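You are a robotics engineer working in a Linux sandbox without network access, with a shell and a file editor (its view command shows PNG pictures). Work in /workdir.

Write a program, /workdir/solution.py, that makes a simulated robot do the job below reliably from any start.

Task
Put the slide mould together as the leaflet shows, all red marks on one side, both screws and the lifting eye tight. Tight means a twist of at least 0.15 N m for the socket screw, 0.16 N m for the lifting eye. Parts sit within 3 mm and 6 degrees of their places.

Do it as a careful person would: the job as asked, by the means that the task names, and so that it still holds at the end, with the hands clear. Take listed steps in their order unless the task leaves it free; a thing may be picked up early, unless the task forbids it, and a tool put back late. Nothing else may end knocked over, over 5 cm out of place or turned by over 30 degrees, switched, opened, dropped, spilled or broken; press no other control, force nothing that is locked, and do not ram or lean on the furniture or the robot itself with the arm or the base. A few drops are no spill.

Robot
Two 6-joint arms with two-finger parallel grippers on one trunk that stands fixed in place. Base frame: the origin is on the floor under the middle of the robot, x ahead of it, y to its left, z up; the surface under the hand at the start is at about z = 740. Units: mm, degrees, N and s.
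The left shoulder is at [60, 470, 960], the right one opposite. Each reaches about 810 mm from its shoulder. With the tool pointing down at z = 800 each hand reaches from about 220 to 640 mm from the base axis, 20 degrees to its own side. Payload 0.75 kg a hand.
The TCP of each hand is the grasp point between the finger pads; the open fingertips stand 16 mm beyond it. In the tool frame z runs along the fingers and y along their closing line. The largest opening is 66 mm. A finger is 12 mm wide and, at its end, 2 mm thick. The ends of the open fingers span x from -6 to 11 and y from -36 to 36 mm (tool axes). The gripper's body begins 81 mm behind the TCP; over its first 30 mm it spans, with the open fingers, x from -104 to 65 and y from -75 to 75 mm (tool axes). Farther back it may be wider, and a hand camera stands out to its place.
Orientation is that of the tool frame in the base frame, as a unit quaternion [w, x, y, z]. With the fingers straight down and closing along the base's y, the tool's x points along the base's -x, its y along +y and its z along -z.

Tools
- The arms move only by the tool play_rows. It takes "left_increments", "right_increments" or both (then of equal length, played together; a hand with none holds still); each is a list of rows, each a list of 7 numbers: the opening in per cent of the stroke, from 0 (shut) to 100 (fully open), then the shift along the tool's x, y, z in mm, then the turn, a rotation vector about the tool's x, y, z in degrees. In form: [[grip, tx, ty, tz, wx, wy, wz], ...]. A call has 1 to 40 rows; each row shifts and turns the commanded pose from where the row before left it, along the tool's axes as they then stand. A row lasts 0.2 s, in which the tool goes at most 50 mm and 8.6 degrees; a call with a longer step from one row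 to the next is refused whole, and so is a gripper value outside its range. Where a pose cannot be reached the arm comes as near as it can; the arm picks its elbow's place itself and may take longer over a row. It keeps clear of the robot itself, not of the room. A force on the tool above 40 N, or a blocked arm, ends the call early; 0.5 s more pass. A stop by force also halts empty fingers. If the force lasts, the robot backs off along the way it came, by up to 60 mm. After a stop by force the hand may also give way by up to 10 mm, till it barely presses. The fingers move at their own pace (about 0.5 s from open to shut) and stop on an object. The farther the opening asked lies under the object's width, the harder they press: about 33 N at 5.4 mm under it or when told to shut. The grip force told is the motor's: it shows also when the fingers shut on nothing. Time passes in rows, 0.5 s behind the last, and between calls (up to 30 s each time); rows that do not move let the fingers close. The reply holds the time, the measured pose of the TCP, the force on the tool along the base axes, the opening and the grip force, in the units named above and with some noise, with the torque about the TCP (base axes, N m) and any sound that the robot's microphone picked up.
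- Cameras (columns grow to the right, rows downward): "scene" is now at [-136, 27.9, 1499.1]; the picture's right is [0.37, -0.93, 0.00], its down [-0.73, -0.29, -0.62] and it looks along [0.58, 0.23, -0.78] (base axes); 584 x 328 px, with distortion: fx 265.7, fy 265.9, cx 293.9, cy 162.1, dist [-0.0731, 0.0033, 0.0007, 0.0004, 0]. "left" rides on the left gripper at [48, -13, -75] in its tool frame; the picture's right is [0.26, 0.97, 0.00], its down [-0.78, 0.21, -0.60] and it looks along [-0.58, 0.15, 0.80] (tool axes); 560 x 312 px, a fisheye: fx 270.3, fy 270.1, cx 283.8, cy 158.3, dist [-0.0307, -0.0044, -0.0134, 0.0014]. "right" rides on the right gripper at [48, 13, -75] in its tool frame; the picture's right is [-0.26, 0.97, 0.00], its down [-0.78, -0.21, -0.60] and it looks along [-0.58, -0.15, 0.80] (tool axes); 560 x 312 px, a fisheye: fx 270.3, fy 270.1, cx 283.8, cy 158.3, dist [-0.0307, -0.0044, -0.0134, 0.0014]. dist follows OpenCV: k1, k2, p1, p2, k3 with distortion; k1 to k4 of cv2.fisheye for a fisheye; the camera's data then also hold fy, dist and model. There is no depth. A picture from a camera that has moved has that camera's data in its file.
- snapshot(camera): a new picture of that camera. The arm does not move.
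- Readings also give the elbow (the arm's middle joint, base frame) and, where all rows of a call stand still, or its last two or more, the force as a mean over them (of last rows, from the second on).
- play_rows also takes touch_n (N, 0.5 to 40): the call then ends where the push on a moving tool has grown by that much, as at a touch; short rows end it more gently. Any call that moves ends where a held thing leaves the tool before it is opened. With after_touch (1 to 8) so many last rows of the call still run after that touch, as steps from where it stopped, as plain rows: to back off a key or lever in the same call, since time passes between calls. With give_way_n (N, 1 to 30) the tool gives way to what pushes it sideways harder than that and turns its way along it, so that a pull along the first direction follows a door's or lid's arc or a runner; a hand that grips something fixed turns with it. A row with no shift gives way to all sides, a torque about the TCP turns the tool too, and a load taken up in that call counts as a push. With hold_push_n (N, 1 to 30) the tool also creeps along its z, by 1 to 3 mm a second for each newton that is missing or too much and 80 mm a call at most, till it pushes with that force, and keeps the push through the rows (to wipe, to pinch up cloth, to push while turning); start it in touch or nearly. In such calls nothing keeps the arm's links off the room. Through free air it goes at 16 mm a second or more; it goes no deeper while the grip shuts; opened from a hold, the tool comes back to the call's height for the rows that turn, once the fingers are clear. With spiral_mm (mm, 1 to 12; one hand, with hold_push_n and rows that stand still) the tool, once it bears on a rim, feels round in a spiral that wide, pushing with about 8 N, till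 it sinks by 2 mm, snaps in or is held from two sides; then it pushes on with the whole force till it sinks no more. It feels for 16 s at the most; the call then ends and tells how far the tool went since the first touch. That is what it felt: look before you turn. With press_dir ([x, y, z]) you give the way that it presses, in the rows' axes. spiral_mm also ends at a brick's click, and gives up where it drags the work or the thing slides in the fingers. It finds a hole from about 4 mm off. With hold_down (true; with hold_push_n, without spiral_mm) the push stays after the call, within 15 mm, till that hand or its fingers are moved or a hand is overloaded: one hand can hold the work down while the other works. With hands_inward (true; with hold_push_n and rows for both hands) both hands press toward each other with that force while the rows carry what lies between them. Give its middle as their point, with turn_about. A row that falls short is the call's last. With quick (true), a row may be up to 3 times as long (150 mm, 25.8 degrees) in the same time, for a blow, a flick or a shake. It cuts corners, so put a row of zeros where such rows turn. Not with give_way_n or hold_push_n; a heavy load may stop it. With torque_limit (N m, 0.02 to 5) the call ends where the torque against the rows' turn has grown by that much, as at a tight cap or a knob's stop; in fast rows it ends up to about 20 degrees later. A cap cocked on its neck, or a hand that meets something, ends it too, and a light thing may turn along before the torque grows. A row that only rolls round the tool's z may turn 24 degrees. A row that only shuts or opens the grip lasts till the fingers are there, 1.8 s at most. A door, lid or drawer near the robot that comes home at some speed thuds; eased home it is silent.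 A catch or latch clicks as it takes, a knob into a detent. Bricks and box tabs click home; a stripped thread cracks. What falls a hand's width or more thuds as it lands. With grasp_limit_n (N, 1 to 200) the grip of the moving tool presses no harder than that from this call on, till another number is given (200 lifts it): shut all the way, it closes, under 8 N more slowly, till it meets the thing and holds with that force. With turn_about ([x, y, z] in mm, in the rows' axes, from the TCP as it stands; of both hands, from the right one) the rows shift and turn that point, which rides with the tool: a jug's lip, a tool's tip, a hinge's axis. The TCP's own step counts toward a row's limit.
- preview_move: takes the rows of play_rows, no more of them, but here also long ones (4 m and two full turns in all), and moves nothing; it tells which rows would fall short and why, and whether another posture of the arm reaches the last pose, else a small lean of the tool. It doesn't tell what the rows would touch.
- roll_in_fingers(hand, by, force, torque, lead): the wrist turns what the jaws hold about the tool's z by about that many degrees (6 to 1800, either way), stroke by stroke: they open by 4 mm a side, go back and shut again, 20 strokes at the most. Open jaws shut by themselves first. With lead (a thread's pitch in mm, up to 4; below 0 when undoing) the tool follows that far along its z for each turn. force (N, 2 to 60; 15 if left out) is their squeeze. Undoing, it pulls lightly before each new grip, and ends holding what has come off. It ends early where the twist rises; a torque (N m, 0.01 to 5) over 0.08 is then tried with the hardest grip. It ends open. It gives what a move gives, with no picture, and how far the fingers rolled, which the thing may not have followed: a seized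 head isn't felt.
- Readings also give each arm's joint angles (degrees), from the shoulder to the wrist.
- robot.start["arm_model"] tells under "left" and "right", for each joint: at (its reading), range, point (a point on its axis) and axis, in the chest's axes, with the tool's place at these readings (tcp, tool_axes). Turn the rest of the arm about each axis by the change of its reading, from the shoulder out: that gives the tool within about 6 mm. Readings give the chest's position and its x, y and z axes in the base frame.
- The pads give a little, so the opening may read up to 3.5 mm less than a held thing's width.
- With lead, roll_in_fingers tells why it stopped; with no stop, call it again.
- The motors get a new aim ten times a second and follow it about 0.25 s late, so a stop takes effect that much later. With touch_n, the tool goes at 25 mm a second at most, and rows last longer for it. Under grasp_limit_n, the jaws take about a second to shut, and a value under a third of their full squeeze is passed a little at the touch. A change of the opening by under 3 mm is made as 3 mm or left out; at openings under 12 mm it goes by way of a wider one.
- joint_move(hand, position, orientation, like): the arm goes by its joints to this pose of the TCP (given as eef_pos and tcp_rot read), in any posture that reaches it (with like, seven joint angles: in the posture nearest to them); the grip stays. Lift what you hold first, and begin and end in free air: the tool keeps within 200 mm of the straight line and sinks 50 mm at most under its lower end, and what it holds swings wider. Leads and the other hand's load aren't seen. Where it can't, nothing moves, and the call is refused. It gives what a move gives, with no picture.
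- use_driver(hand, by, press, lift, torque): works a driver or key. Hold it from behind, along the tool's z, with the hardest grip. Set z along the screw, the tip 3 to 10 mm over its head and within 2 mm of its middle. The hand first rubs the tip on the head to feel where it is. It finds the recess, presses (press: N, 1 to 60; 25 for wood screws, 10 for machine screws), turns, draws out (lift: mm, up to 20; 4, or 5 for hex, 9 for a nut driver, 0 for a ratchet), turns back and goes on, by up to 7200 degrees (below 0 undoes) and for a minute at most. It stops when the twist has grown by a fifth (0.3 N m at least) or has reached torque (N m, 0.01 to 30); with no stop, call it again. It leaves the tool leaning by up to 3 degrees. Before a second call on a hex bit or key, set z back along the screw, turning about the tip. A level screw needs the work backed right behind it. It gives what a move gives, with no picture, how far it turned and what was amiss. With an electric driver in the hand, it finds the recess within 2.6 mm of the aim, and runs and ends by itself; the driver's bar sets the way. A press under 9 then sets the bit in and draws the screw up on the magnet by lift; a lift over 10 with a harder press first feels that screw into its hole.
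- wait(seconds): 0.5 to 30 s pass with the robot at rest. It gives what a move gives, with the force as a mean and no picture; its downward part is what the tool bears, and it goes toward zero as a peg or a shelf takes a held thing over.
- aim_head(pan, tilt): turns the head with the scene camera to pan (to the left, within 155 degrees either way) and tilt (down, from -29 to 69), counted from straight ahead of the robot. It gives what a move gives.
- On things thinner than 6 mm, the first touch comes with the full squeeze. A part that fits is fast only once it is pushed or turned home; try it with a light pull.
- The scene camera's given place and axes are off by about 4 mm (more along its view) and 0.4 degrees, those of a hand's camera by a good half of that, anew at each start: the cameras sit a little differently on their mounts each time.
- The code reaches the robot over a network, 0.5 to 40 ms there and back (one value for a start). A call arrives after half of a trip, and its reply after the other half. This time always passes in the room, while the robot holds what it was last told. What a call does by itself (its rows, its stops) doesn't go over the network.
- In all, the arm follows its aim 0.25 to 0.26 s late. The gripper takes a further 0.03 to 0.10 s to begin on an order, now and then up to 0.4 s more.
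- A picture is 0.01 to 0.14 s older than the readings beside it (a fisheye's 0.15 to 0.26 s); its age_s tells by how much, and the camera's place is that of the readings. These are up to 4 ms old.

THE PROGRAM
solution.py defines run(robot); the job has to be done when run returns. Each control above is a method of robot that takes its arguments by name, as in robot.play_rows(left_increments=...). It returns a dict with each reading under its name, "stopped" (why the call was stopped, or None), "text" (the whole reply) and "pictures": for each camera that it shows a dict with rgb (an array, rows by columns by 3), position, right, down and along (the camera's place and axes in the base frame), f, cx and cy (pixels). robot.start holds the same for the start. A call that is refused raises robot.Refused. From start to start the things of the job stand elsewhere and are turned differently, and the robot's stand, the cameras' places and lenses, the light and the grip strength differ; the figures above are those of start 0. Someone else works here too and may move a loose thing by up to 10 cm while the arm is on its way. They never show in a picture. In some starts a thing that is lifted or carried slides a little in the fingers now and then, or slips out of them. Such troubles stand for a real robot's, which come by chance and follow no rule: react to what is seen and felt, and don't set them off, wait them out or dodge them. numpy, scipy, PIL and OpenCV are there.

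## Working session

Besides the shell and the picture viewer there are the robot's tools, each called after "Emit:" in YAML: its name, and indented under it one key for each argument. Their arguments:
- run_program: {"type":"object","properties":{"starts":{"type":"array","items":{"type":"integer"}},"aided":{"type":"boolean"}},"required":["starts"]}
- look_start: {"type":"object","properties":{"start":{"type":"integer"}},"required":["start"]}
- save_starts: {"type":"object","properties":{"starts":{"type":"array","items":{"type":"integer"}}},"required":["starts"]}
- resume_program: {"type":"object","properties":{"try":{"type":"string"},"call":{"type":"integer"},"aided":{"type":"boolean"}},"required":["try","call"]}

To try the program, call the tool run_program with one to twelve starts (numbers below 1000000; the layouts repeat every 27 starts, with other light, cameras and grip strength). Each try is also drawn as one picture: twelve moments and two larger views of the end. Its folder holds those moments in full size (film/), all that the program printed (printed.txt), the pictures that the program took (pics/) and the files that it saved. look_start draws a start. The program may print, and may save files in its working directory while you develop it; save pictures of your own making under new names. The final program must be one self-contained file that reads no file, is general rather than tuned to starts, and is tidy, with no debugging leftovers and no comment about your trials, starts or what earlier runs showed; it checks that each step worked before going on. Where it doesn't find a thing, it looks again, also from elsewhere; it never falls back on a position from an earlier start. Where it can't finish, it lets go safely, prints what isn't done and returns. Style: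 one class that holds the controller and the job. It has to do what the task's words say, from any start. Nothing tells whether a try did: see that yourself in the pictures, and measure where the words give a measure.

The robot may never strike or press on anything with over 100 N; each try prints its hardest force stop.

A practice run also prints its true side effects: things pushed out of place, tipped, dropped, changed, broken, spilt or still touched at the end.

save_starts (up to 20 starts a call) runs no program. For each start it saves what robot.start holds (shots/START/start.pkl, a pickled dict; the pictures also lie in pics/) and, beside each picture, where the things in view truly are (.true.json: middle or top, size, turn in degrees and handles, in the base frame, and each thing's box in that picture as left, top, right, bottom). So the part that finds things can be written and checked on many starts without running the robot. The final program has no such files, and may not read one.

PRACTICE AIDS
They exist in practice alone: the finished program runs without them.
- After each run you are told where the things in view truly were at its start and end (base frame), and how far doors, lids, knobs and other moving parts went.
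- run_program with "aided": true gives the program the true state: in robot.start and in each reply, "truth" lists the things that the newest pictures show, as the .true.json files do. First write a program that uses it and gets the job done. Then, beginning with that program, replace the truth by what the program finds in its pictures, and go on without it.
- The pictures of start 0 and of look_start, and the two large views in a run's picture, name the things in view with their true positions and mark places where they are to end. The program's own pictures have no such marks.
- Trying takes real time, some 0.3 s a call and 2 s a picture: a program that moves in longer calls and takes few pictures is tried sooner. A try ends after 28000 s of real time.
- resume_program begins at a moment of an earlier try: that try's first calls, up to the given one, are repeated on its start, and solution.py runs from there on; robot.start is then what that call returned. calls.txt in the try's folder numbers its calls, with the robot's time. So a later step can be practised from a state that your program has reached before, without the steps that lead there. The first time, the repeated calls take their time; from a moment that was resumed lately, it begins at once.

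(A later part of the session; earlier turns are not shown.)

```bash
cd /workdir; cat src/a_geom.py src/b_shapes.py
```

```text
from types import SimpleNamespace as Record

import cv2
import numpy as np
from scipy.interpolate import CubicSpline
from scipy.optimize import least_squares
from scipy.spatial import ConvexHull, cKDTree
from scipy.spatial.transform import Rotation

# ---------------------------------------------------------------- frames

X, Y, Z = np.eye(3)


def turn(vector):
    """Rotation matrix of a rotation vector in degrees."""
    return cv2.Rodrigues(np.radians(np.asarray(vector, float)))[0]


def turn_of(matrix):
    """Rotation vector, in degrees, of a rotation matrix or a frame."""
    return Rotation.from_matrix(matrix[:3, :3]).as_rotvec(degrees=True)


def frame(place=(0, 0, 0), axes=None):
    out = np.eye(4)
    out[:3, 3] = place
    if axes is not None:
        out[:3, :3] = axes
    return out


def flat(x, y, z, yaw=0.0):
    """An upright frame."""
    return frame((x, y, z), turn(Z * yaw))


def inverse(pose):
    return frame(-pose[:3, :3].T @ pose[:3, 3], pose[:3, :3].T)


def carry(pose, points):
    return np.asarray(points, float) @ pose[:3, :3].T + pose[:3, 3]


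def moved(pose, step):
    """The frame after a shift (mm) and a turn (degrees) along its own axes."""
    return pose @ frame(step[:3], turn(step[3:]))


def pose_of(position, quaternion):
    return frame(position, Rotation.from_quat([*quaternion[1:], quaternion[0]]).as_matrix())


def step_between(start, end):
    gap = inverse(start) @ end
    return np.r_[gap[:3, 3], turn_of(gap)]


def between(start, end, share):
    axes = start[:3, :3] @ turn(step_between(start, end)[3:] * share)
    return frame(start[:3, 3] + (end[:3, 3] - start[:3, 3]) * share, axes)


def shifted(pose, shift):
    return frame(pose[:3, 3] + shift, pose[:3, :3])


def raised(pose, height):
    return shifted(pose, Z * height)


def heading(vector):
    return float(np.degrees(np.arctan2(vector[1], vector[0])))


def yaw_of(pose):
    return heading(pose[:2, 0])


def ramp(value, low, high):
    return np.clip((value - low) / (high - low), 0, 1)


def unit(vector):
    return vector / (np.linalg.norm(vector, axis=-1, keepdims=True) + 1e-12)


def angle_between(a, b):
    return float(np.degrees(np.arccos(np.clip(unit(a) @ unit(b), -1, 1))))


# ---------------------------------------------------------------- shapes

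def circle(x, y, radius, count=20):
    angles = np.arange(count) * 2 * np.pi / count
    return np.c_[x + radius * np.cos(angles), y + radius * np.sin(angles)]


def box(x0, x1, y0, y1):
    return np.array([(x0, y0), (x1, y0), (x1, y1), (x0, y1)], float)


def lifted(outline, z):
    return np.c_[outline, np.full(len(outline), float(z))]


def solid_of(points):
    """The convex hull of points: its bounding planes (outward normal, offset), and points along its edges."""
    hull = ConvexHull(points)
    pairs = {tuple(sorted(pair)) for face in hull.simplices for pair in (face[:2], face[1:], face[::2])}
    rim = [np.linspace(points[a], points[b], int(np.linalg.norm(points[a] - points[b]) / 20) + 2) for a, b in pairs]
    return Record(planes=np.unique(hull.equations.round(4), axis=0), points=np.unique(np.vstack(rim), axis=0))


def blocked(eye, points, planes, margin):
    """Which sight lines from eye to the points pass through a convex solid grown by margin."""
    start = planes[:, :3] @ eye + planes[:, 3] - margin
    slope = (points - eye) @ planes[:, :3].T
    slope[np.abs(slope) < 1e-9] = 1e-9
    crossing = -start / slope
    enter = np.where(slope < 0, crossing, 0).max(1)
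    leave = np.where(slope > 0, crossing, 1).min(1)
    return enter < leave


def new_shape(outline=None):
    """The edges by which a thing shows in a picture, and the convex solids by which it hides others.

    An edge is a point, a tangent, the normals of both faces and a shade. A rod is an upright round
    surface: x, y, and radius and height at both ends. outline gives further edges for a place of the eye."""
    return Record(edges=np.zeros((0, 13)), rods=[], solids=[], outline=outline)


def add_line(shape, outline, z, kind='top', gap=5.0, shade=0):
    """Adds a closed counter-clockwise outline. shade: +1 if darker inside, -1 if lighter."""
    for a, b in zip(outline, np.roll(outline, -1, 0)):
        length = np.linalg.norm(b - a)
        count = max(1, int(round(length / gap)))
        along = np.r_[(b - a) / length, 0]
        side = np.cross(along, Z)
        faces = {'top': (Z, side), 'mark': (Z, Z), 'foot': (side, side), 'under': (-Z, side)}[kind]
        points = lifted(a + (b - a) * ((np.arange(count) + 0.5) / count)[:, None], z)
        rest = np.tile(np.r_[along, faces[0], faces[1], shade], (count, 1))
        shape.edges = np.vstack([shape.edges, np.c_[points, rest]])


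def add_ring(shape, x, y, z, radius, kind='mark', shade=0):
    count = int(np.clip(3 * radius, 12, 30))
    add_line(shape, circle(x, y, radius / np.cos(np.pi / count), count), z, kind, 99, shade)


def add_solid(shape, outline, z0, z1):
    shape.solids.append(solid_of(np.vstack([lifted(outline, z0), lifted(outline, z1)])))


def add_block(shape, outline, z0, z1, gap=5.0, solid=True):
    add_line(shape, outline, z1, 'top', gap)
    add_line(shape, outline, z0, 'foot', 2 * gap)
    if solid:
        add_solid(shape, outline, z0, z1)


def add_rod(shape, x, y, radius, z0, z1, top_radius=None, top=True, foot='foot'):
    top_radius = top_radius or radius
    shape.rods.append((x, y, radius, z0, top_radius, z1))
    shape.solids.append(solid_of(np.vstack([lifted(circle(x, y, radius, 12), z0),
                                             lifted(circle(x, y, top_radius, 12), z1)])))
    if top:
        add_ring(shape, x, y, z1, top_radius, 'top')
    if foot:
        add_ring(shape, x, y, z0, radius, foot)


def facing(shape, eye):
    """Points, tangents and shades of the edges that face an eye given in the shape's frame."""
    edges = shape.edges
    sight = unit(eye - edges[:, :3])
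    front = np.maximum((sight * edges[:, 6:9]).sum(1), (sight * edges[:, 9:12]).sum(1)) > 0.12
    rows = [edges[front][:, [0, 1, 2, 3, 4, 5, 12]]]
    for x, y, r0, z0, r1, z1 in shape.rods:
        reach = np.hypot(eye[0] - x, eye[1] - y)
        cosine = (r0 + (r1 - r0) * (eye[2] - z0) / (z1 - z0)) / max(reach, 1e-6)
        if abs(cosine) > 0.8:
            continue
        count = max(2, int((z1 - z0) / 2))
        share = ((np.arange(count) + 0.5) / count)[:, None]
        for sign in (-1, 1):
            angle = np.arctan2(eye[1] - y, eye[0] - x) + sign * np.arccos(cosine)
            a = np.array([x + r0 * np.cos(angle), y + r0 * np.sin(angle), z0])
            b = np.array([x + r1 * np.cos(angle), y + r1 * np.sin(angle), z1])
            rows.append(np.c_[a + (b - a) * share, np.tile(np.r_[unit(b - a), 0], (count, 1))])
    return np.vstack(rows + ([shape.outline(eye)] if shape.outline else []))


def finger_shape(opening):
    """Both fingers in the tool frame at a given opening; they show by their outline."""
    blade = [(8.17, 0, 15.6), (-1.85, 0, 15.85), (8.17, 1, 15.6), (-1.85, 1, 15.85),
             (19, 4.6, -42), (20, 25.5, -42), (-22.1, 5.5, -42), (-22.1, 20, -42)]
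    knuckle = [(18.47 + 8.72 * np.cos(a), y, -50.1 + 9.27 * np.sin(a))
               for a in np.arange(24) * np.pi / 12 for y in (5, 25.3)]
    root = [(-22.1, 5.5, -42), (-22.1, 20, -42), (-33.7, 8.7, -75), (-33.7, 20, -75),
            (19, 25.5, -75), (19, 6, -75), (19, 25.5, -55), (19, 6, -55)]
    pieces = [(np.array(piece) + (0.5, opening / 2, 0.25)) * (1, side, 1)
              for side in (1, -1) for piece in (blade, knuckle, root)]

    def outline(eye):
        ahead = unit(-eye)
        across = unit(np.cross(ahead, Y))
        rows = []
        for index in (0, 1, 3, 4):
            piece = pieces[index]
            image = (piece - eye) / ((piece - eye) @ ahead)[:, None]
            hull = piece[ConvexHull(np.c_[image @ across, image @ np.cross(ahead, across)]).vertices]
            for a, b in zip(hull, np.roll(hull, -1, 0)):
                count = max(1, int(np.linalg.norm(b - a) / 1.5))
                points = a + (b - a) * ((np.arange(count) + 0.5) / count)[:, None]
                keep = points[:, 0] > (17 if index in (1, 4) else -99)
                for other, planes in enumerate(shape.solids):
                    if other != index:
                        keep &= ~blocked(eye, eye + 4 * (points - eye), planes, 0.7)
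                rows.append(np.c_[points, np.tile(np.r_[unit(b - a), -1], (count, 1))][keep])
        return np.vstack(rows)

    shape = new_shape(outline)
    shape.solids = [solid_of(piece) for piece in pieces]
    return shape


def eye_shape(stem=11.0, collar=5.0, centre=33.0, major=14.1, minor=3.8, wide=10.0, thin=3.6):
    """The lifting eye: stem along z from 0 up, ring in the x-z plane."""
    angles = np.radians(np.arange(-55, 236, 10))
    spine = np.c_[major * np.cos(angles), 0 * angles, centre + major * np.sin(angles)]
    along = np.c_[-np.sin(angles), 0 * angles, np.cos(angles)]

    def outline(eye):
        side = minor * unit(np.cross(along, eye - spine))
        return np.vstack([np.c_[spine + sign * side, along, np.zeros(len(side))] for sign in (-1, 1)])

    shape = new_shape(outline)
    add_rod(shape, 0, 0, thin, 0, stem, top=False, foot='under')
    add_rod(shape, 0, 0, wide, stem, stem + collar, foot='under')
    corners = 0.8 * minor * np.vstack([np.eye(3), -np.eye(3)])
    shape.solids += [solid_of(np.vstack([a + corners, b + corners])) for a, b in zip(spine[:-4:4], spine[4::4])]
    return shape


def sole(half, count=72):
    """A smooth closed outline, mirrored about x, through points from the toe to the heel."""
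    half = np.array(half, float)
    points = np.vstack([half, (half * (1, -1))[-2::-1]])
    run = np.r_[0, np.cumsum(np.linalg.norm(np.diff(points, axis=0), axis=1))]
    return CubicSpline(run, points, bc_type='periodic')(np.arange(count) * run[-1] / count)


def plate_shape(height, pin_radius, screw_radius, solid=True):
    shape = new_shape()
    add_block(shape, box(-115, 115, -60, 60), 0, height, solid=solid)
    for x, y in PIN_HOLES:
        add_ring(shape, x, y, height, pin_radius, shade=1)
    for x, y in SCREW_HOLES:
        add_ring(shape, x, y, height, screw_radius, shade=1)
    add_line(shape, box(-80, -40.2, -57.8, -50.1), height, 'mark', 3)
    return shape


def make_shapes():
    """Every part has its origin in the middle of its underside, and +x toward the toe."""
    shapes = {name: new_shape() for name in ('insert', 'core', 'rack', 'pin', 'screw', 'washer', 'size plug',
                                             'date plug', 'bush')}
    shapes['base'] = base = plate_shape(25, 5.9, 3.7)
    for x in (-20, 52):
        add_rod(base, x, 0, 2.9, 25, 31, top=False)

    shapes['cavity plate'] = cavity = plate_shape(26, 6.5, 4.2, solid=False)
    hollow = sole([(76, 0), (71.3, 15), (58, 25.9), (35, 30.6), (5, 27.9), (-25, 23.6), (-50, 23.5),
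                   (-65, 20.5), (-74.2, 11), (-76, 0)])
    add_line(cavity, hollow, 26, 'mark', 99, 1)
    for outline in (box(-89, -76, -7.5, 7.5), box(76, 89, -7.5, 7.5)):
        add_line(cavity, outline, 26, 'mark', 2.5)
    x, y = np.abs(cavity.edges[:, :2].T)
    cavity.edges = cavity.edges[(x < 70) | (x > 77) | (y > 8.5)]
    for side in (-1, 1):
        add_solid(cavity, box(-115, 115, 30.6, 60) * (1, side), 0, 26)
        add_solid(cavity, np.array([(-115, 23.6), (-25, 23.6), (20, 30.6), (-115, 31)]) * (1, side), 0, 26)
        add_solid(cavity, box(76, 115, -31, 31) * (side, 1), 0, 19)
        add_solid(cavity, box(89, 115, -31, 31) * (side, 1), 0, 26)

    shapes['top plate'] = top = plate_shape(12, 6.5, 4.25)
    add_ring(top, *BUSH_HOLE, 12, 6.25, shade=1)
    add_ring(top, *EYE_HOLE, 12, 3.8, shade=1)
    add_block(top, box(-17, 53, -28, 28), 12, 30)

    insert = shapes['insert']
    outline = sole([(75, 0), (70.1, 15), (58, 26.3), (35, 29.7), (5, 27.4), (-25, 22.7), (-50, 22.7),
                    (-65, 19.6), (-73.5, 11), (-75, 0)])
    add_line(insert, outline, 9, 'top', 99)
    add_line(insert, outline[::2], 0, 'foot', 99)
    for x, radius in ((-49, 9.2), (-20, 3.1), (18, 7.2), (52, 3.1)):
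        add_ring(insert, x, 0, 9, radius, shade=1)
    add_solid(insert, outline[::3][outline[::3, 0] > -26], 0, 9)
    add_solid(insert, outline[::3][outline[::3, 0] < -15], 0, 9)

    core = shapes['core']
    outline = sole([(69.5, 0), (65, 13), (56, 20.2), (35, 23.5), (5, 21.3), (-25, 17.2), (-50, 16.6),
                    (-61, 14.6), (-67.5, 8), (-69, 0)])
    add_line(core, outline, 9, 'top', 99)
    add_line(core, outline[::2], 0, 'foot', 99)
    core.edges = core.edges[np.abs(core.edges[:, 1]) > 7]
    first = len(core.edges)
    add_block(core, box(-88, 88, -6.4, 6.4), 2.5, 9, 2.5)
    core.edges = core.edges[(np.arange(len(core.edges)) < first) | (np.abs(core.edges[:, 0]) > 70)]
    dome = circle(0, 0, 1, 30) * (27, 20)
    add_line(core, dome + (19, 0), 9, 'foot', 99)
    add_solid(core, outline[::3][outline[::3, 0] > -26], 0, 9)
    add_solid(core, outline[::3][outline[::3, 0] < -15], 0, 9)
    core.solids.append(solid_of(np.vstack([lifted(dome[::3] * np.sqrt(1 - u * u) + (19, 0), 9 + 18 * u)
                                            for u in (0, 0.4, 0.7, 0.97)])))

    rack = shapes['rack']
    add_block(rack, box(-105, 105, -80, 80), 0, 22, 6)
    add_ring(rack, 25, 0, 22, 6.25, shade=1)
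    add_ring(rack, 75, 0, 22, 4.15, shade=1)
    for x in (-75, -25):
        add_block(rack, box(x - 3.5, x + 3.5, -72, -32), 22, 30, 4)

    add_rod(shapes['pin'], 0, 0, 5.95, 0, 56, top=False, foot=None)
    add_rod(shapes['pin'], 0, 0, 5.95, 56, 63, 3.5, foot=None)
    add_rod(shapes['screw'], 0, 0, 3.95, 0, 45, top=False)
    add_rod(shapes['screw'], 0, 0, 6.4, 45, 53)
    add_rod(shapes['washer'], 0, 0, 8, 0, 1.6, foot=None)
    shapes['washer'].rods.clear()
    add_ring(shapes['washer'], 0, 0, 1.6, 4.3)
    add_rod(shapes['size plug'], 0, 0, 8.95, 0, 10)
    add_rod(shapes['date plug'], 0, 0, 6.95, 0, 10)
    add_rod(shapes['bush'], 0, 0, 5.95, 0, 11, top=False)
    add_rod(shapes['bush'], 0, 0, 11.95, 11, 25.5)
    shapes['eye'] = eye_shape()
    return shapes


TABLE = 740.0
PIN_HOLES = [(-100, -43), (-100, 43), (100, -43), (100, 43)]
SCREW_HOLES = [(0, -46), (0, 46)]
BUSH_HOLE, EYE_HOLE = (-45, 0), (85, 0)
SHAPES = make_shapes()
```

```bash
cd /workdir; cat src/c_vision.py
```

```text
# ---------------------------------------------------------------- pictures

def slopes_of(image):
    return [cv2.Sobel(image, cv2.CV_32F, 1 - axis, axis, scale=0.125) for axis in (0, 1)]


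def new_view(data):
    """A picture with its camera. screens are things, in the camera's frame, that hide what lies behind them."""
    rgb = np.asarray(data['rgb']).astype(np.float32) + 8
    axes = Rotation.from_matrix(np.array([data['right'], data['down'], data['along']], float).T).as_matrix()
    logs = np.log(cv2.GaussianBlur(rgb, (0, 0), 0.6))
    warmth, redness, level = logs[..., 0] - logs[..., 2], logs[..., 0] - logs[..., 1], logs.mean(2)
    wood = (warmth > 0.35) & (warmth < 0.85) & (redness < 0.4)
    usual = [np.median(layer[wood]) if wood.mean() > 0.02 else other
             for layer, other in ((warmth, 0.6), (redness, 0.22), (level, np.median(level)))]
    grey, red = ramp(warmth, usual[0] - 0.2, usual[0] - 0.4), ramp(redness, usual[1] + 0.1, usual[1] + 0.22)
    light = ramp(level, usual[2] - 0.3, usual[2] - 0.05)
    yellow = ramp(warmth, usual[0] + 0.2, usual[0] + 0.36) * (1 - red) * light
    dark = np.maximum(grey * (1 - light), ramp(level, usual[2] - 0.22, usual[2] - 0.42) * (1 - red))
    return Record(data=data, pose=frame(data['position'], axes), fisheye=data['model'] == 'fisheye', screens=[],
                  size=level.shape, maps=None,
                  slopes=slopes_of(cv2.GaussianBlur(np.sqrt(rgb) * 12, (0, 0), 0.7)),
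                  tint_slopes=slopes_of(np.dstack([warmth * 120] * 3)),
                  colours={'grey': grey, 'light': grey * light, 'dark': dark, 'red': red,
                           'yellow': yellow, 'white': grey * ramp(level, usual[2] + 0.1, usual[2] + 0.25),
                           'any': np.max([grey, dark, red, yellow], 0)})


def new_body(shape, pose):
    return Record(shape=shape, pose=pose)


def project(view, points):
    """Pixels of points in the camera's frame."""
    data, k = view.data, view.data['dist']
    x, y, z = points[..., 0], points[..., 1], points[..., 2]
    if view.fisheye:
        radius = np.hypot(x, y) + 1e-9
        angle = np.arctan2(radius, z)
        t = np.minimum(angle, 1.2) ** 2
        scale = angle * (1 + t * (k[0] + t * (k[1] + t * (k[2] + t * k[3])))) / radius
        u, v = x * scale, y * scale
    else:
        x, y = x / np.maximum(z, 1), y / np.maximum(z, 1)
        t = np.minimum(x * x + y * y, 3)
        scale = 1 + t * (k[0] + t * (k[1] + t * k[4]))
        u = x * scale + 2 * k[2] * x * y + k[3] * (t + 2 * x * x)
        v = y * scale + 2 * k[3] * x * y + k[2] * (t + 2 * y * y)
    return np.stack([u * data['f'] + data['cx'], v * data['fy'] + data['cy']], -1)


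def in_picture(view, pixels, border=3):
    u, v = pixels[..., 0], pixels[..., 1]
    good = (u > border) & (u < view.size[1] - 1 - border) & (v > border) & (v < view.size[0] - 1 - border)
    if view.fisheye:
        good &= np.hypot(u - view.data['cx'], v - view.data['cy']) < 0.95 * view.data['f']
    return good


def screens_in(view):
    return [new_body(screen.shape, view.pose @ screen.pose) for screen in view.screens]


def uncovered(view, bodies):
    """A picture that is 1 where none of the bodies or screens shows, and 0 elsewhere."""
    mask = np.zeros(view.size, np.uint8)
    for body in list(bodies) + screens_in(view):
        local = inverse(view.pose) @ body.pose
        for solid in body.shape.solids:
            points = carry(local, solid.points)
            if (points[:, 2] > 0).any():
                pixels = project(view, points[points[:, 2] > 0]).round().astype(np.int32)
                cv2.fillConvexPoly(mask, cv2.convexHull(pixels), 1)
    return (1 - cv2.dilate(mask, np.ones((5, 5)))).astype(np.float32)


def sample(view, image, points):
    """An image's values at a grid of points in the base frame; 0 outside the picture."""
    pixels = project(view, carry(inverse(view.pose), points)).astype(np.float32)
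    return cv2.remap(image, pixels[..., 0], pixels[..., 1], cv2.INTER_LINEAR) * in_picture(view, pixels, 1)


def grid(xs, ys, z):
    return np.stack([*np.meshgrid(xs, ys, indexing='ij'), np.full((len(xs), len(ys)), float(z))], -1)


def spot(view, marks, area, yaws, pitch, known, count=4):
    """The upright frames on the table, within area (x0, x1, y0, y1), where a pattern of colours fits best.

    marks are groups of a colour, a weight and points; known bodies count for nothing. Gives (score, frame)."""
    pad = int(max(np.hypot(*points[:, :2].T).max() for _, _, points in marks) / pitch) + 1
    xs, ys = (low + pitch * np.arange(-pad, int((high - low) / pitch) + 1 + pad) for low, high in (area[:2], area[2:]))
    rows, columns = len(xs) - 2 * pad, len(ys) - 2 * pad
    clear, layers, found = uncovered(view, known), {}, []
    for yaw in yaws:
        score = np.zeros((rows, columns), np.float32)
        for colour, weight, points in marks:
            cells = np.round(carry(flat(0, 0, 0, yaw), points) / (pitch, pitch, 4)).astype(int) + (pad, pad, 0)
            total = np.zeros_like(score)
            for i, j, level in cells:
                if (colour, level) not in layers:
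                    layers[colour, level] = sample(view, view.colours[colour] * clear, grid(xs, ys, TABLE + 4 * level))
                total += layers[colour, level][i:i + rows, j:j + columns]
            score += total * (weight / len(cells))
        peaks = np.flatnonzero(score >= cv2.dilate(score, np.ones((7, 7))))
        for index in peaks[np.argsort(-score.flat[peaks])[:count]]:
            found.append((float(score.flat[index]), xs[pad + index // columns], ys[pad + index % columns], yaw))
    best = []
    for score, x, y, yaw in sorted(found, reverse=True):
        pose = flat(x, y, TABLE, yaw)
        if len(best) < count and all(np.linalg.norm(pose[:3, 3] - other[:3, 3]) > 12
                                     or angle_between(pose[:3, 0], other[:3, 0]) > 35 for _, other in best):
            best.append((score, pose))
    return best


def visible(view, body, bodies):
    """The edges of a body that the picture shows."""
    edges = facing(body.shape, carry(inverse(body.pose), view.pose[:3, 3]))
    edges = edges[in_picture(view, project(view, carry(inverse(view.pose) @ body.pose, edges[:, :3])))]
    points = carry(body.pose, edges[:, :3])
    good = np.ones(len(edges), bool)
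    for others, margin in ((bodies, 0), (screens_in(view), 0.9)):
        for other in others:
            back = inverse(other.pose)
            eye, there = carry(back, view.pose[:3, 3]), carry(back, points)
            there = there + 0.8 * unit(eye - there)
            for solid in other.shape.solids:
                good &= ~blocked(eye, there, solid.planes, -0.35 if other is body else margin)
    return edges[good]


def trace(view, pose, edges):
    """Camera-frame points, pixels and unit normals in the picture of a body's edges."""
    local = inverse(view.pose) @ pose
    points = carry(local, edges[:, :3])
    pixels = project(view, points)
    along = unit(project(view, points + 0.1 * edges[:, 3:6] @ local[:3, :3].T) - pixels)
    return points, pixels, np.c_[-along[:, 1], along[:, 0]]


def match(slopes, pixels, normals, shades, width):
    """Offset along each normal, and strength (0 to 1), of the best edge within about width pixels."""
    reach = int(np.ceil(2 * width + 1.5))
    steps = np.arange(-reach, reach + 0.1, 0.5)
    line = (pixels[:, None] + steps[:, None] * normals[:, None]).astype(np.float32)
    gx, gy = (cv2.remap(s, line[..., 0], line[..., 1], cv2.INTER_CUBIC) for s in slopes)
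    nx, ny = normals[:, 0, None, None], normals[:, 1, None, None]
    across, along = gx * nx + gy * ny, gy * nx - gx * ny
    power = np.sqrt((across ** 2).mean(2))
    strength = np.clip(power - 0.8 * np.sqrt((along ** 2).mean(2)) - 0.8, 0, None)
    strength = strength / (strength + 2.5) * (across.sum(2) * shades[:, None] >= 0)
    left, middle, right = power[:, :-2], power[:, 1:-1], power[:, 2:]
    peak = (middle > left) & (middle >= right)
    offsets = steps[1:-1] + 0.25 * (right - left) / np.maximum(2 * middle - left - right, 1e-6) * peak
    strength = strength[:, 1:-1] * peak
    best = (strength * np.exp(-0.5 * (offsets / width) ** 2)).argmax(1)
    rows = np.arange(len(best))
    return offsets[rows, best], strength[rows, best]


def fit(view, bodies, origin, spread, doubt, others=(), tinted=False):
    """Moves bodies, as one, till their edges agree with the picture; they may be off by about doubt (mm).

    spread (mm, degrees) bounds the move along the axes of origin, a frame that goes with them. Gives where
    origin then is, the share of edges found (in all, and for each body) and how firmly they hold it there."""
    spread = np.array(spread, float)
    free = spread > 0
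    distance = np.mean([np.linalg.norm(body.pose[:3, 3] - view.pose[:3, 3]) for body in bodies])
    first = np.clip(doubt * view.data['f'] / distance, 1.2, 16)
    widths = np.r_[np.geomspace(first, 0.8, int(4 + 2.5 * np.log(first))), 0.8]
    places = [inverse(origin) @ body.pose for body in bodies]
    total = np.zeros(6)
    for index, width in enumerate(widths):
        now = [new_body(body.shape, origin @ place) for body, place in zip(bodies, places)]
        if index % 4 == 0:
            edges = [visible(view, body, now + list(others)) for body in now]
        firmness, pull, scores = np.zeros((6, 6)), np.zeros(6), []
        for body, place, rows in zip(now, places, edges):
            if not len(rows):
                scores.append(0.0)
                continue
            points, pixels, normals = trace(view, body.pose, rows)
            offsets, strength = match(view.tint_slopes if tinted else view.slopes, pixels, normals, rows[:, 6], width)
            near = max(0.8, 0.45 * view.data['f'] / distance)
            scores.append(float(np.mean(np.minimum(1, 2 * strength) * np.exp(-0.5 * (offsets / near) ** 2))))
            weights = strength / (1 + (offsets / (0.7 * width)) ** 2) ** 2 / (0.8 * width + 0.2) ** 2
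            gain = np.stack([((project(view, points + 0.05 * axis) - pixels) * normals).sum(1) / 0.05
                             for axis in np.eye(3)], 1) @ view.pose[:3, :3].T @ origin[:3, :3]
            slope = np.c_[gain, np.radians(np.cross(carry(place, rows[:, :3]), gain))] * free
            firmness += slope.T @ (slope * weights[:, None])
            pull += slope.T @ (weights * offsets)
        prior = np.diag(1 / np.where(free, spread, 1) ** 2)
        step = np.linalg.solve(firmness + prior, pull - prior @ total) * free
        total += step
        origin = moved(origin, step)
    seen = [len(rows) for rows in edges]
    return Record(pose=origin, score=np.dot(scores, seen) / max(10, sum(seen)), scores=scores, seen=seen,
                  firmness=firmness)


def marks_of(shape, colour, rest):
    """Points within a resting shape, which should show its colour, and beside it, which should show the table."""
    def within(cloud):
        local = carry(inverse(rest), cloud)
        return np.any([(local @ s.planes[:, :3].T + s.planes[:, 3]).max(1) < 0 for s in shape.solids], 0)

    points = carry(rest, np.vstack([solid.points for solid in shape.solids]))
    size = np.ptp(points, axis=0)
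    cloud = np.random.default_rng(0).uniform(points.min(0) - (10, 10, 0), points.max(0) + (10, 10, 0), (9000, 3))
    inside = within(cloud)
    depth = cKDTree(cloud[~inside]).query(cloud)[0]
    sure = depth > min(5, 0.55 * depth.max())
    if size[0] > 100:
        sure &= ~within(cloud + 4 * Z)
    gap = cKDTree(cloud[inside, :2]).query(cloud[:, :2])[0]
    count = int(np.clip(np.linalg.norm(size) / 2, 30, 90))
    return [(colour, 1.0, cloud[sure][:count]), ('any', -1.0, cloud[(gap > 6) & (gap < 14)][:count])]
```

```bash
cd /workdir; cat src/d_arm.py
```

```text
# ---------------------------------------------------------------- arms

DOWN = np.diag([-1.0, 1.0, -1.0])
UPPER_ARM, FOREARM, HAND = np.array([59.5, 0, 300]), 300.0, 199.75
LOWEST = np.array([-175, -104, 2, -170, 8, -172.0])
HIGHEST = np.array([175, 70, 178, 170, 124, 172.0])
STROKE = 66.0
LAG = np.array([[0, 0, -0.15, 0], [0.15, 0.15, -0.4, -0.09], [0.1, 0.05, -0.3, -0.05],
                [0, 0, -0.3, 0], [0, 0, -0.32, 0], [0, 0, -0.3, 0]])


def new_arm(name, side):
    """told is the arm as its readings have it. root and zeros say where it truly stands and points.

    lag weighs the terms of lag_terms for each joint, and lag_doubt is the covariance of those weights."""
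    root = frame((60, 470 * side, 960))
    return Record(name=name, sign=-side, told=Record(root=root, sign=-side), root=root, zeros=np.zeros(6),
                  park=frame((250, 600 * side, 1050), DOWN), aim=None, opening=STROKE, mounts=[], mount=None,
                  lag=LAG.copy(), lag_doubt=np.tile(np.diag([0.3, 0.05, 0.15, 0.03]) ** 2, (6, 1, 1)),
                  part=None, hold=None, load=None, parked=False)


def joint_axes(arm):
    return Z * arm.sign, Y, Y, Z * arm.sign, Y, Z * arm.sign


def links(arm, joints):
    """Frames at the shoulder's two joints, the elbow, the wrist's three joints and the TCP."""
    frames = [arm.root]
    for angle, axis, link in zip(joints, joint_axes(arm), (0 * Z, 0 * Z, UPPER_ARM, FOREARM * Z, 0 * Z, 0 * Z)):
        frames.append(frames[-1] @ frame(link, turn(axis * angle)))
    return frames[1:] + [frames[-1] @ frame(HAND * Z)]


def pose_at(arm, joints):
    return links(arm, joints)[-1]


def solve(arm, poses):
    """Joint angles for poses of the TCP, and how many mm of reach each leaves to spare (below 0: out of reach)."""
    local = inverse(arm.root) @ poses
    wrist = local[..., :3, 3] - HAND * local[..., :3, 2]
    upper, span = np.linalg.norm(UPPER_ARM), np.linalg.norm(wrist, axis=-1)
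    bend = np.arccos(np.clip((span ** 2 - upper ** 2 - FOREARM ** 2) / (2 * upper * FOREARM), -1, 1))
    kink = np.arctan2(UPPER_ARM[0], UPPER_ARM[2])
    pitch = np.arccos(wrist[..., 2] / span) - np.arctan2(FOREARM * np.sin(bend), upper + FOREARM * np.cos(bend)) + bend
    swing = np.arctan2(wrist[..., 1], wrist[..., 0])
    side = np.stack([-np.sin(swing), np.cos(swing), 0 * swing], -1)
    ahead = np.stack([np.cos(swing) * np.sin(pitch), np.sin(swing) * np.sin(pitch), np.cos(pitch)], -1)
    rest = np.stack([np.cross(side, ahead), side, ahead], -2) @ local[..., :3, :3]
    joints = np.degrees(np.stack([arm.sign * swing, pitch - bend - kink, bend + kink,
                                  arm.sign * np.arctan2(rest[..., 1, 2], rest[..., 0, 2]),
                                  np.arccos(np.clip(rest[..., 2, 2], -1, 1)),
                                  arm.sign * np.arctan2(rest[..., 2, 1], -rest[..., 2, 0])], -1))
    allowed = ((joints > LOWEST) & (joints < HIGHEST)).all(-1) & (span > 170)
    return joints, np.where(allowed, upper + FOREARM - span, -1)


def within_reach(arm, pose, spare=12):
    """The pose, drawn toward the shoulder as far as that is needed to reach it."""
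    wrist = carry(pose, -HAND * Z) - arm.root[:3, 3]
    most = np.sqrt((np.linalg.norm(UPPER_ARM) + FOREARM - spare) ** 2 - wrist[2] ** 2)
    return shifted(pose, -unit(wrist * (1, 1, 0)) * max(0, np.hypot(*wrist[:2]) - most))


def lag_terms(arm, joints, way):
    """What each joint's lag behind its command grows with: gravity's torque on it, and the way it is going."""
    frames = links(arm, joints)
    masses = [(2, (frames[1] + frames[2])[:3, 3] / 2, 0.8), (3, (frames[2] + frames[3])[:3, 3] / 2, 0.7),
              (6, carry(frames[5], 70 * Z), 1.1)]
    if arm.load:
        masses.append((6, carry(frames[6], arm.load.place), arm.load.mass))
    torque = np.array([sum(-0.00981 * mass * np.cross(link[:3, :3] @ axis, place - link[:3, 3])[2]
                           for last, place, mass in masses if index < last)
                       for index, (link, axis) in enumerate(zip(frames, joint_axes(arm)))])
    return np.c_[np.ones(6), torque, way, way * np.abs(torque)]


def calibrate(arms, sightings, guesses):
    """Finds each arm's joint zeros and root from sightings of things that lie flat on the table.

    guesses says roughly where those things lie. Gives where they do lie, and each sighting's misfit."""
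    names = sorted({sighting.name for sighting in sightings})
    spread = np.r_[np.tile([3] * 6 + [8, 8, 2, 0.4, 0.4], len(arms)), np.tile([10, 10, 2], len(names))]

    def apply(values):
        for arm, own in zip(arms, values[:11 * len(arms)].reshape(-1, 11)):
            arm.zeros, arm.root = own[:6], moved(arm.told.root, np.r_[own[6:], 0])
        return {name: moved(guesses[name], [x, y, 0, 0, 0, yaw])
                for name, (x, y, yaw) in zip(names, values[11 * len(arms):].reshape(-1, 3))}

    def misfits(values):
        places = apply(values)
        seen = [pose_at(s.arm, s.joints + s.arm.zeros) @ s.arm.mount @ s.pose for s in sightings]
        return np.concatenate([s.weight @ step_between(pose, places[s.name]) for s, pose in zip(sightings, seen)]
                              + [values / spread])

    values = least_squares(misfits, np.zeros(len(spread)), x_scale=spread, max_nfev=5).x
    result = least_squares(misfits, values, x_scale=spread, loss='soft_l1', max_nfev=10)
    return apply(result.x), np.sqrt((result.fun[:-len(spread)].reshape(-1, 6) ** 2).mean(1))
```

```bash
cd /workdir; cat src/e_plan.py
```

```text
# ---------------------------------------------------------------- parts and how to hold them

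PAD = 3.5
TIPS = np.array([(-1.4, 0, 16), (8.7, 0, 16)])
HOVER = 72.0
HOP_COST = 10.0


def finger_points(opening):
    """Points on the outside of both fingers, in the tool frame."""
    blade = [(x, opening / 2 + y, 16 - up) for up in (0, 3, 7, 13, 22, 36, 58)
             for x in np.linspace(-1.4 - 0.35 * up, 8.7 + 0.19 * up, 3 + up // 12) for y in (0, 1 + 0.42 * up)]
    knuckle = [(x, opening / 2 + 25, z) for x, z in ((28, -50), (0, -60), (-33, -70))]
    return np.vstack([np.array(blade + knuckle) * (1, side, 1) for side in (1, -1)])


def body_points():
    """Points on the gripper's body, camera and wrist, in the tool frame."""
    face = grid(np.linspace(-104, 65, 9), np.linspace(-75, 75, 8), -81).reshape(-1, 3)
    rim = face[(np.abs(face[:, 1]) == 75) | (face[:, 0] == -104) | (face[:, 0] == 65)][::2]
    camera = [(x, y, z) for x, z in ((40, -68), (80, -95), (80, -130)) for y in (-35, 0, 35)]
    return np.vstack([face, rim - 30 * Z, camera] + [lifted(circle(0, 0, 50, 8), z) for z in (-160, -220)])


def new_grasp(point, azimuth, lean, width, floor=None, play=14, cost=0.0, depth=4.0, pad=PAD):
    """A pose of the tool in a part's frame: the pads meet at point, or with their tips at the height floor.

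    The tool leans about its closing line. play is how much wider than the part the jaws open."""
    axes = turn(Z * azimuth) @ turn(-Y * lean) @ DOWN
    pose = frame(np.array(point, float) - axes @ (pad, 0, 16 - depth), axes)
    if floor is not None:
        pose = raised(pose, floor - carry(pose, TIPS)[:, 2].min())
    opening = min(STROKE, width + play)
    return Record(pose=pose, width=width, opening=opening, cost=cost, floor=floor, droop=np.eye(4),
                  short=max(0, -(floor or 0)), middle=np.array([pad, 0, 16 - depth]),
                  fingers=np.vstack([finger_points(opening), finger_points(width)[::3]]),
                  snug=finger_points(width + 4))


def upright_grasps(point, width, floor, scale, most, azimuths=(0,), cost=0.0, step=6, **options):
    """Grasps from above with leans up to most; the risk of a lean grows with its square over scale."""
    return [new_grasp((*point, 0), azimuth, lean, width, floor, cost=cost + (lean / scale) ** 2, **options)
            for azimuth in azimuths for lean in range(-most, most + 1, step)]


def lying_grasps(height, width, azimuths=(0,), leans=(-130, -110, -90, -70, -50, 50, 70, 90, 110, 130), cost=30.0,
                 **options):
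    """Grasps across a part that lies on its side."""
    return [new_grasp((0, 0, height), azimuth, lean, width, cost=cost, **options)
            for azimuth in azimuths for lean in leans]


def on_side(height, angle, middle):
    """The pose on the table of a part that lies on its side."""
    return frame((0, 0, height), turn(X * angle)) @ frame((0, 0, -middle))


def make_kinds():
    """Each kind of part: its colour, mass, grasps and the ways in which it can rest on the table."""
    kinds = {}

    def add(name, colour, grasps=(), rests=(np.eye(4),), round_=False, mass=0.0):
        shape = SHAPES[name]
        points = np.vstack([solid.points for solid in shape.solids])
        kinds[name] = Record(name=name, shape=shape, colour=colour, grasps=grasps, rests=rests, round=round_,
                             mass=mass, marks=[marks_of(shape, colour, rest) for rest in rests],
                             inner=marks_of(shape, colour, np.eye(4))[0][2], points=points,
                             middle=(points.min(0) + points.max(0)) / 2, large=np.ptp(points[:, 0]) > 100)

    both, upright = (0, 180), np.eye(4)
    add('base', 'grey')
    add('rack', 'any')
    add('insert', 'light', upright_grasps((-5, 0), 52, 2, 9, 30, both)
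        + upright_grasps((-65.4, 0), 19.2, 1.5, 14, 30, (90, 270), 12, play=10), mass=0.15)
    add('core', 'yellow', upright_grasps((0, 0), 42, 3, 8, 24, both, play=17), mass=0.68)
    add('top plate', 'light', upright_grasps((3, 0), 56, 13.5, 8, 24, both), mass=1.08)
    add('cavity plate', 'light', [], mass=1.39)
    for side in (1, -1):
        wall = frame((3.5, 43.7 * side, 13))
        for grasp in upright_grasps(wall[:2, 3], 32.6, 1.5, 6, 18, both, play=20):
            grasp.droop = wall @ frame(axes=turn(X * 7 * side)) @ inverse(wall)
            grasp.cost += grasp.pose[0, 0] < 0
            kinds['cavity plate'].grasps.append(grasp)
    add('pin', 'any', upright_grasps((0, 0), 12, 40, 9, 42) + lying_grasps(36, 12, depth=2),
        (upright, on_side(6, 90, 30)), True)
    add('screw', 'dark', upright_grasps((0, 0), 13, 45.5, 8, 30) + lying_grasps(49, 13, depth=2),
        (upright, on_side(5.4, 86.8, 25)), True)
    add('washer', 'grey', upright_grasps((0, 0), 16, -2.5, 8, 30) + upright_grasps((0, 0), 16, 0, 4, 24, cost=2),
        round_=True)
    for name, colour, width in (('size plug', 'yellow', 18), ('date plug', 'red', 14)):
        add(name, colour, upright_grasps((0, 0), width, 5.5, 7, 24, cost=1) + upright_grasps((0, 0), width, 2, 9, 30)
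            + lying_grasps(7, width, depth=2), (upright, on_side(width / 2, 90, 5)), True)
    add('bush', 'dark', upright_grasps((0, 0), 24, 14, 10, 60) + lying_grasps(19, 24),
        (upright, on_side(12, 90, 15), on_side(12.75, 180, 12.75)), True)
    fallen = on_side(8, 101, 26)
    add('eye', 'grey', upright_grasps((0, 0), 7.6, 37, 12, 30, both, play=22)
        + lying_grasps(33, 36, (270,), (61, 81, 101, 121), 0, depth=5)
        + lying_grasps(33, 36, (90,), (-61, -81, -101, -121), 0, depth=5), (fallen,))
    for angle in range(-15, 200, 15):
        tube = carry(fallen, (13.2 * np.cos(np.radians(angle)), 0, 33 + 13.2 * np.sin(np.radians(angle))))
        for grasp in upright_grasps(tube[:2], 9.4, max(0.5, tube[2] - 5), 12, 36, (90 - angle, 270 - angle), 3, play=11,
                                    step=12):
            grasp.pose = inverse(fallen) @ grasp.pose
            kinds['eye'].grasps.append(grasp)

    for name, height in (('base', 25), ('cavity plate', 26), ('top plate', 12)):
        kinds[name].marks[0].append(('red', 0.3, lifted(np.linspace((-76, -54), (-44, -54), 8), height)))
    kinds['base'].marks[0].append(('light', -0.3, kinds['base'].marks[0][0][2][:20]))
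    kinds['cavity plate'].marks[0].append(('grey', -0.4, lifted(np.linspace((-50, 0), (50, 0), 10), 20)))
    kinds['rack'].marks = [[('dark', 0.2, np.array([(25, 0, 22), (75, 0, 22)]))]]
    return kinds


def new_seat(x, y, z, entry, short=0.0, spins=False, tight=False, thread=0.0):
    """A part's place on the base. It first meets the rim entry above that place, and is let go short above it.

    spins: it may face any way. tight: the jaws have little room. thread: how far it is screwed in from there."""
    return Record(place=frame((x, y, z)), entry=entry, short=short, spins=spins, tight=tight, thread=thread)


KINDS = make_kinds()
BODY_POINTS = body_points()
RACKED = ([('pin', (x, 50, 4)) for x in (-75, -25, 25, 75)] + [('screw', (x, 0, 4)) for x in (-75, -25)]
          + [('washer', (x, -52, 30)) for x in (-75, -25)] + [('size plug', (25, -50, 22)), ('date plug', (75, -50, 22))])
STEPS = ([('insert', new_seat(0, 0, 25, 8)), ('size plug', new_seat(-49, 0, 25, 9, 4, True)),
          ('date plug', new_seat(18, 0, 25, 9, 4, True))]
         + [('pin', new_seat(x, y, 5, 20, 0, True)) for x, y in PIN_HOLES]
         + [('cavity plate', new_seat(0, 0, 25, 43, 8)), ('core', new_seat(0, 0, 42, 6.5, tight=True)),
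            ('top plate', new_seat(0, 0, 51, 17)), ('eye', new_seat(*EYE_HOLE, 62, 1, 0, True, thread=10)),
            ('bush', new_seat(*BUSH_HOLE, 52, 11, 0, True))]
         + [('washer', new_seat(x, y, 63, 0, 0, True)) for x, y in SCREW_HOLES]
         + [('screw', new_seat(x, y, 24, 40.6, 0, True, thread=4.4)) for x, y in SCREW_HOLES])
EYE_STAND = new_seat(*BUSH_HOLE, 52, 11, 0, True)

# ---------------------------------------------------------------- room

CELL = 2.0
MAP_X, MAP_Y = np.arange(0, 900, CELL), np.arange(-700, 850, CELL)
TRUNK_FRONT, TRUNK_TOP = 152.0, 862.0


def disc(diameter):
    cells = 2 * int(round(diameter / CELL / 2)) + 1
    return cv2.getStructuringElement(cv2.MORPH_ELLIPSE, (cells, cells))


def cells_of(points):
    return (np.clip(np.round((points[..., 0] - MAP_X[0]) / CELL), 0, len(MAP_X) - 1).astype(int),
            np.clip(np.round((points[..., 1] - MAP_Y[0]) / CELL), 0, len(MAP_Y) - 1).astype(int))


def table_map(view, known):
    """What the scene picture shows besides the table and known bodies: wide areas, and all of it."""
    strange = sample(view, view.colours['any'] * uncovered(view, known), grid(MAP_X, MAP_Y, TABLE + 4)) > 0.5
    strange = strange.astype(np.uint8)
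    wide = cv2.morphologyEx(cv2.morphologyEx(strange, cv2.MORPH_CLOSE, disc(8)), cv2.MORPH_OPEN, disc(56))
    return wide > 0, strange > 0


def back_wall(wide):
    """Heights over the table of the leaflets, which lean back from where the bare table ends."""
    behind = wide & (np.cumsum(~wide & (MAP_X > TRUNK_FRONT)[:, None], 0) * CELL > 200)
    behind = cv2.morphologyEx(np.maximum.accumulate(behind, 0).astype(np.uint8), cv2.MORPH_OPEN, np.ones((1, 61)))
    return np.minimum(270, np.cumsum(behind, 0) * CELL * 1.5 + 10 * behind)


def new_room(bodies, wall, clutter):
    """Height maps of all that stands about, grown a little (near), more (wide) and much (far).

    free tells how far each place is from anything, known or not."""
    tops = (TABLE + wall).astype(np.float32)
    tops[MAP_X < TRUNK_FRONT] = TRUNK_TOP
    for body in bodies:
        for solid in body.shape.solids:
            points = carry(body.pose, solid.points)
            layer = np.zeros_like(tops)
            cv2.fillConvexPoly(layer, cv2.convexHull(np.c_[cells_of(points)[::-1]].astype(np.int32)), points[:, 2].max())
            np.maximum(tops, layer, out=tops)
    taken = (tops > TABLE + 0.5) | (cv2.dilate(clutter.astype(np.uint8), np.ones((31, 31))) > 0)
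    return Record(near=cv2.dilate(tops, disc(4)), wide=cv2.dilate(tops, disc(12)), far=cv2.dilate(tops, np.ones((21, 21))),
                  free=cv2.distanceTransform((~taken).astype(np.uint8), cv2.DIST_L2, 3) * CELL)


def spread_over(poses, points):
    """Points of a frame at each of many poses."""
    return points @ np.swapaxes(poses[..., :3, :3], -1, -2) + poses[..., None, :3, 3]


def headroom(tops, poses, points):
    """For each pose, how high the lowest of the points is over a height map."""
    there = spread_over(poses, points)
    return (there[..., 2] - tops[cells_of(there)]).min(-1)


def posture_costs(arm, tools):
    """How awkward each pose of the tool is for an arm; infinite where it is out of reach."""
    joints, spare = solve(arm, tools)
    cost = (4 * ramp(spare, 30, 6) + 3 * ramp(joints[..., 4], 35, 15) + 3 * ramp(np.abs(joints[..., 3]), 70, 160)
            + np.abs(joints[..., 5]) / 180 + 3 * ramp(np.abs(joints[..., 5]), 145, 165))
    good = (spare > 6) & (joints[..., 4] > 15) & (np.abs(joints[..., [3, 5]]) < 165).all(-1)
    return np.where(good, cost, np.inf)


def tool_costs(arm, room, tools, fingers, rise, tight=False):
    """The risk of having the tool at each of many poses, from which it must be able to rise."""
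    costs = np.where(tools[:, 2, 2] < -0.4, posture_costs(arm, tools), np.inf)
    reached = np.flatnonzero(np.isfinite(costs))
    tools = tools[reached]
    sunk = -headroom(room.near, tools, fingers) - (6 if tight else 0)
    bad = (spread_over(tools, fingers)[..., 2].min(-1) < TABLE - 0.6) | (sunk > 4.5)
    bad |= (headroom(room.wide, tools, BODY_POINTS) < 4) | (solve(arm, frame(rise * Z) @ tools)[1] < 3)
    extra = (4 * np.clip(sunk - 0.6, 0, None) + 2 * (headroom(room.wide, tools, fingers) < -0.6)
             + 2 * (headroom(room.far, tools, BODY_POINTS) < 10))
    costs[reached] += np.where(bad, np.inf, extra)
    return costs


def grasp_costs(arm, room, poses, grasp, seat, putting):
    """The risk of taking or putting a part with a grasp at each of many poses, on the table or in a seat."""
    if putting and seat and seat.thread and (grasp.floor is None or grasp.floor < 30):
        return np.full(len(poses), np.inf)
    tools = poses @ (inverse(grasp.droop) @ grasp.pose if putting else grasp.pose)
    tools[:, 2, 3] += max(seat.short if seat else 0, grasp.short) if putting else 0
    tight = bool(seat and seat.tight)
    return tool_costs(arm, room, tools, grasp.snug if tight else grasp.fingers, max(45, seat.entry + 25 if seat else 0), tight)


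def spins_of(pose, step=15):
    return np.array([pose @ flat(0, 0, 0, angle) for angle in range(0, 360, step)])


def new_station(poses, seat=None, cost=0.0):
    """A place for a part, with all the poses that are as good as each other there."""
    return Record(poses=np.array(poses), seat=seat, cost=cost)


def table_stations(kind, arms, room, rests):
    """Free places on the table, within the reach of both arms, where a part can be put down on its way."""
    places = grid(np.arange(240, 520, 20), np.arange(-200, 240, 20), TABLE).reshape(-1, 3)
    farthest = np.max([np.linalg.norm(places[:, :2] - arm.root[:2, 3], axis=1) for arm in arms], 0)
    free = room.free[cells_of(places)]
    rank = farthest - 1.5 * np.minimum(free, 100 if kind.large else 50)
    chosen = []
    for index in np.argsort(rank):
        if free[index] > 14 and all(np.linalg.norm(places[index] - other) > 35 for other in chosen):
            chosen.append(places[index])
    stations = []
    for rest in rests:
        spinning = kind.round and abs(rest[2, 2]) > 0.9
        for place in chosen[:14]:
            for yaw in [0] if spinning else range(0, 360, 20):
                pose = flat(*place, yaw) @ rest
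                gap = room.free[cells_of(carry(pose, kind.points))].min()
                if gap > 6:
                    poses = spins_of(pose, 15 if spinning else 90) if kind.round else [pose]
                    stations.append(new_station(poses, cost=4 * ramp(gap, 35, 6)))
    return stations


def best_route(kind, arms, room, stations, barred):
    """The first hop on the least risky way of a part from the first station to the last, or None.

    barred holds (arm's name, grasp's number) for what may not be used at the first station."""
    options = [(arm, number, grasp) for arm in arms for number, grasp in enumerate(kind.grasps)]
    costs = np.full((len(stations), len(options)), np.inf)
    choice = np.zeros(costs.shape, int)
    groups = {}
    for index, station in enumerate(stations):
        groups.setdefault((index > 0, id(station.seat), len(station.poses)), []).append(index)
    for members in groups.values():
        poses = np.concatenate([stations[index].poses for index in members])
        for column, (arm, _, grasp) in enumerate(options):
            table = grasp_costs(arm, room, poses, grasp, stations[members[0]].seat, members[0] > 0)
            table = table.reshape(len(members), -1)
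            costs[members, column], choice[members, column] = table.min(1), table.argmin(1)
    costs[0, [(arm.name, number) in barred for arm, number, _ in options]] = np.inf
    fee = np.array([HOP_COST + grasp.cost for _, _, grasp in options])
    leaving = costs.copy()
    leaving[1:, [grasp.short > 0 for _, _, grasp in options]] = np.inf
    remaining = np.full(len(stations), np.inf)
    for _ in range(5):
        remaining[0], remaining[-1] = np.inf, 0
        arrivals = costs + (remaining + [station.cost for station in stations])[:, None]
        totals = leaving + fee + arrivals.min(0)
        remaining = totals.min(1)
    column = totals[0].argmin()
    if not np.isfinite(totals[0, column]):
        return None
    arm, number, grasp = options[column]
    end = arrivals[:, column].argmin()
    return Record(arm=arm, number=number, grasp=grasp, cost=totals[0, column], seat=stations[end].seat,
                  start=stations[0].poses[choice[0, column]], end=stations[end].poses[choice[end, column]])
```

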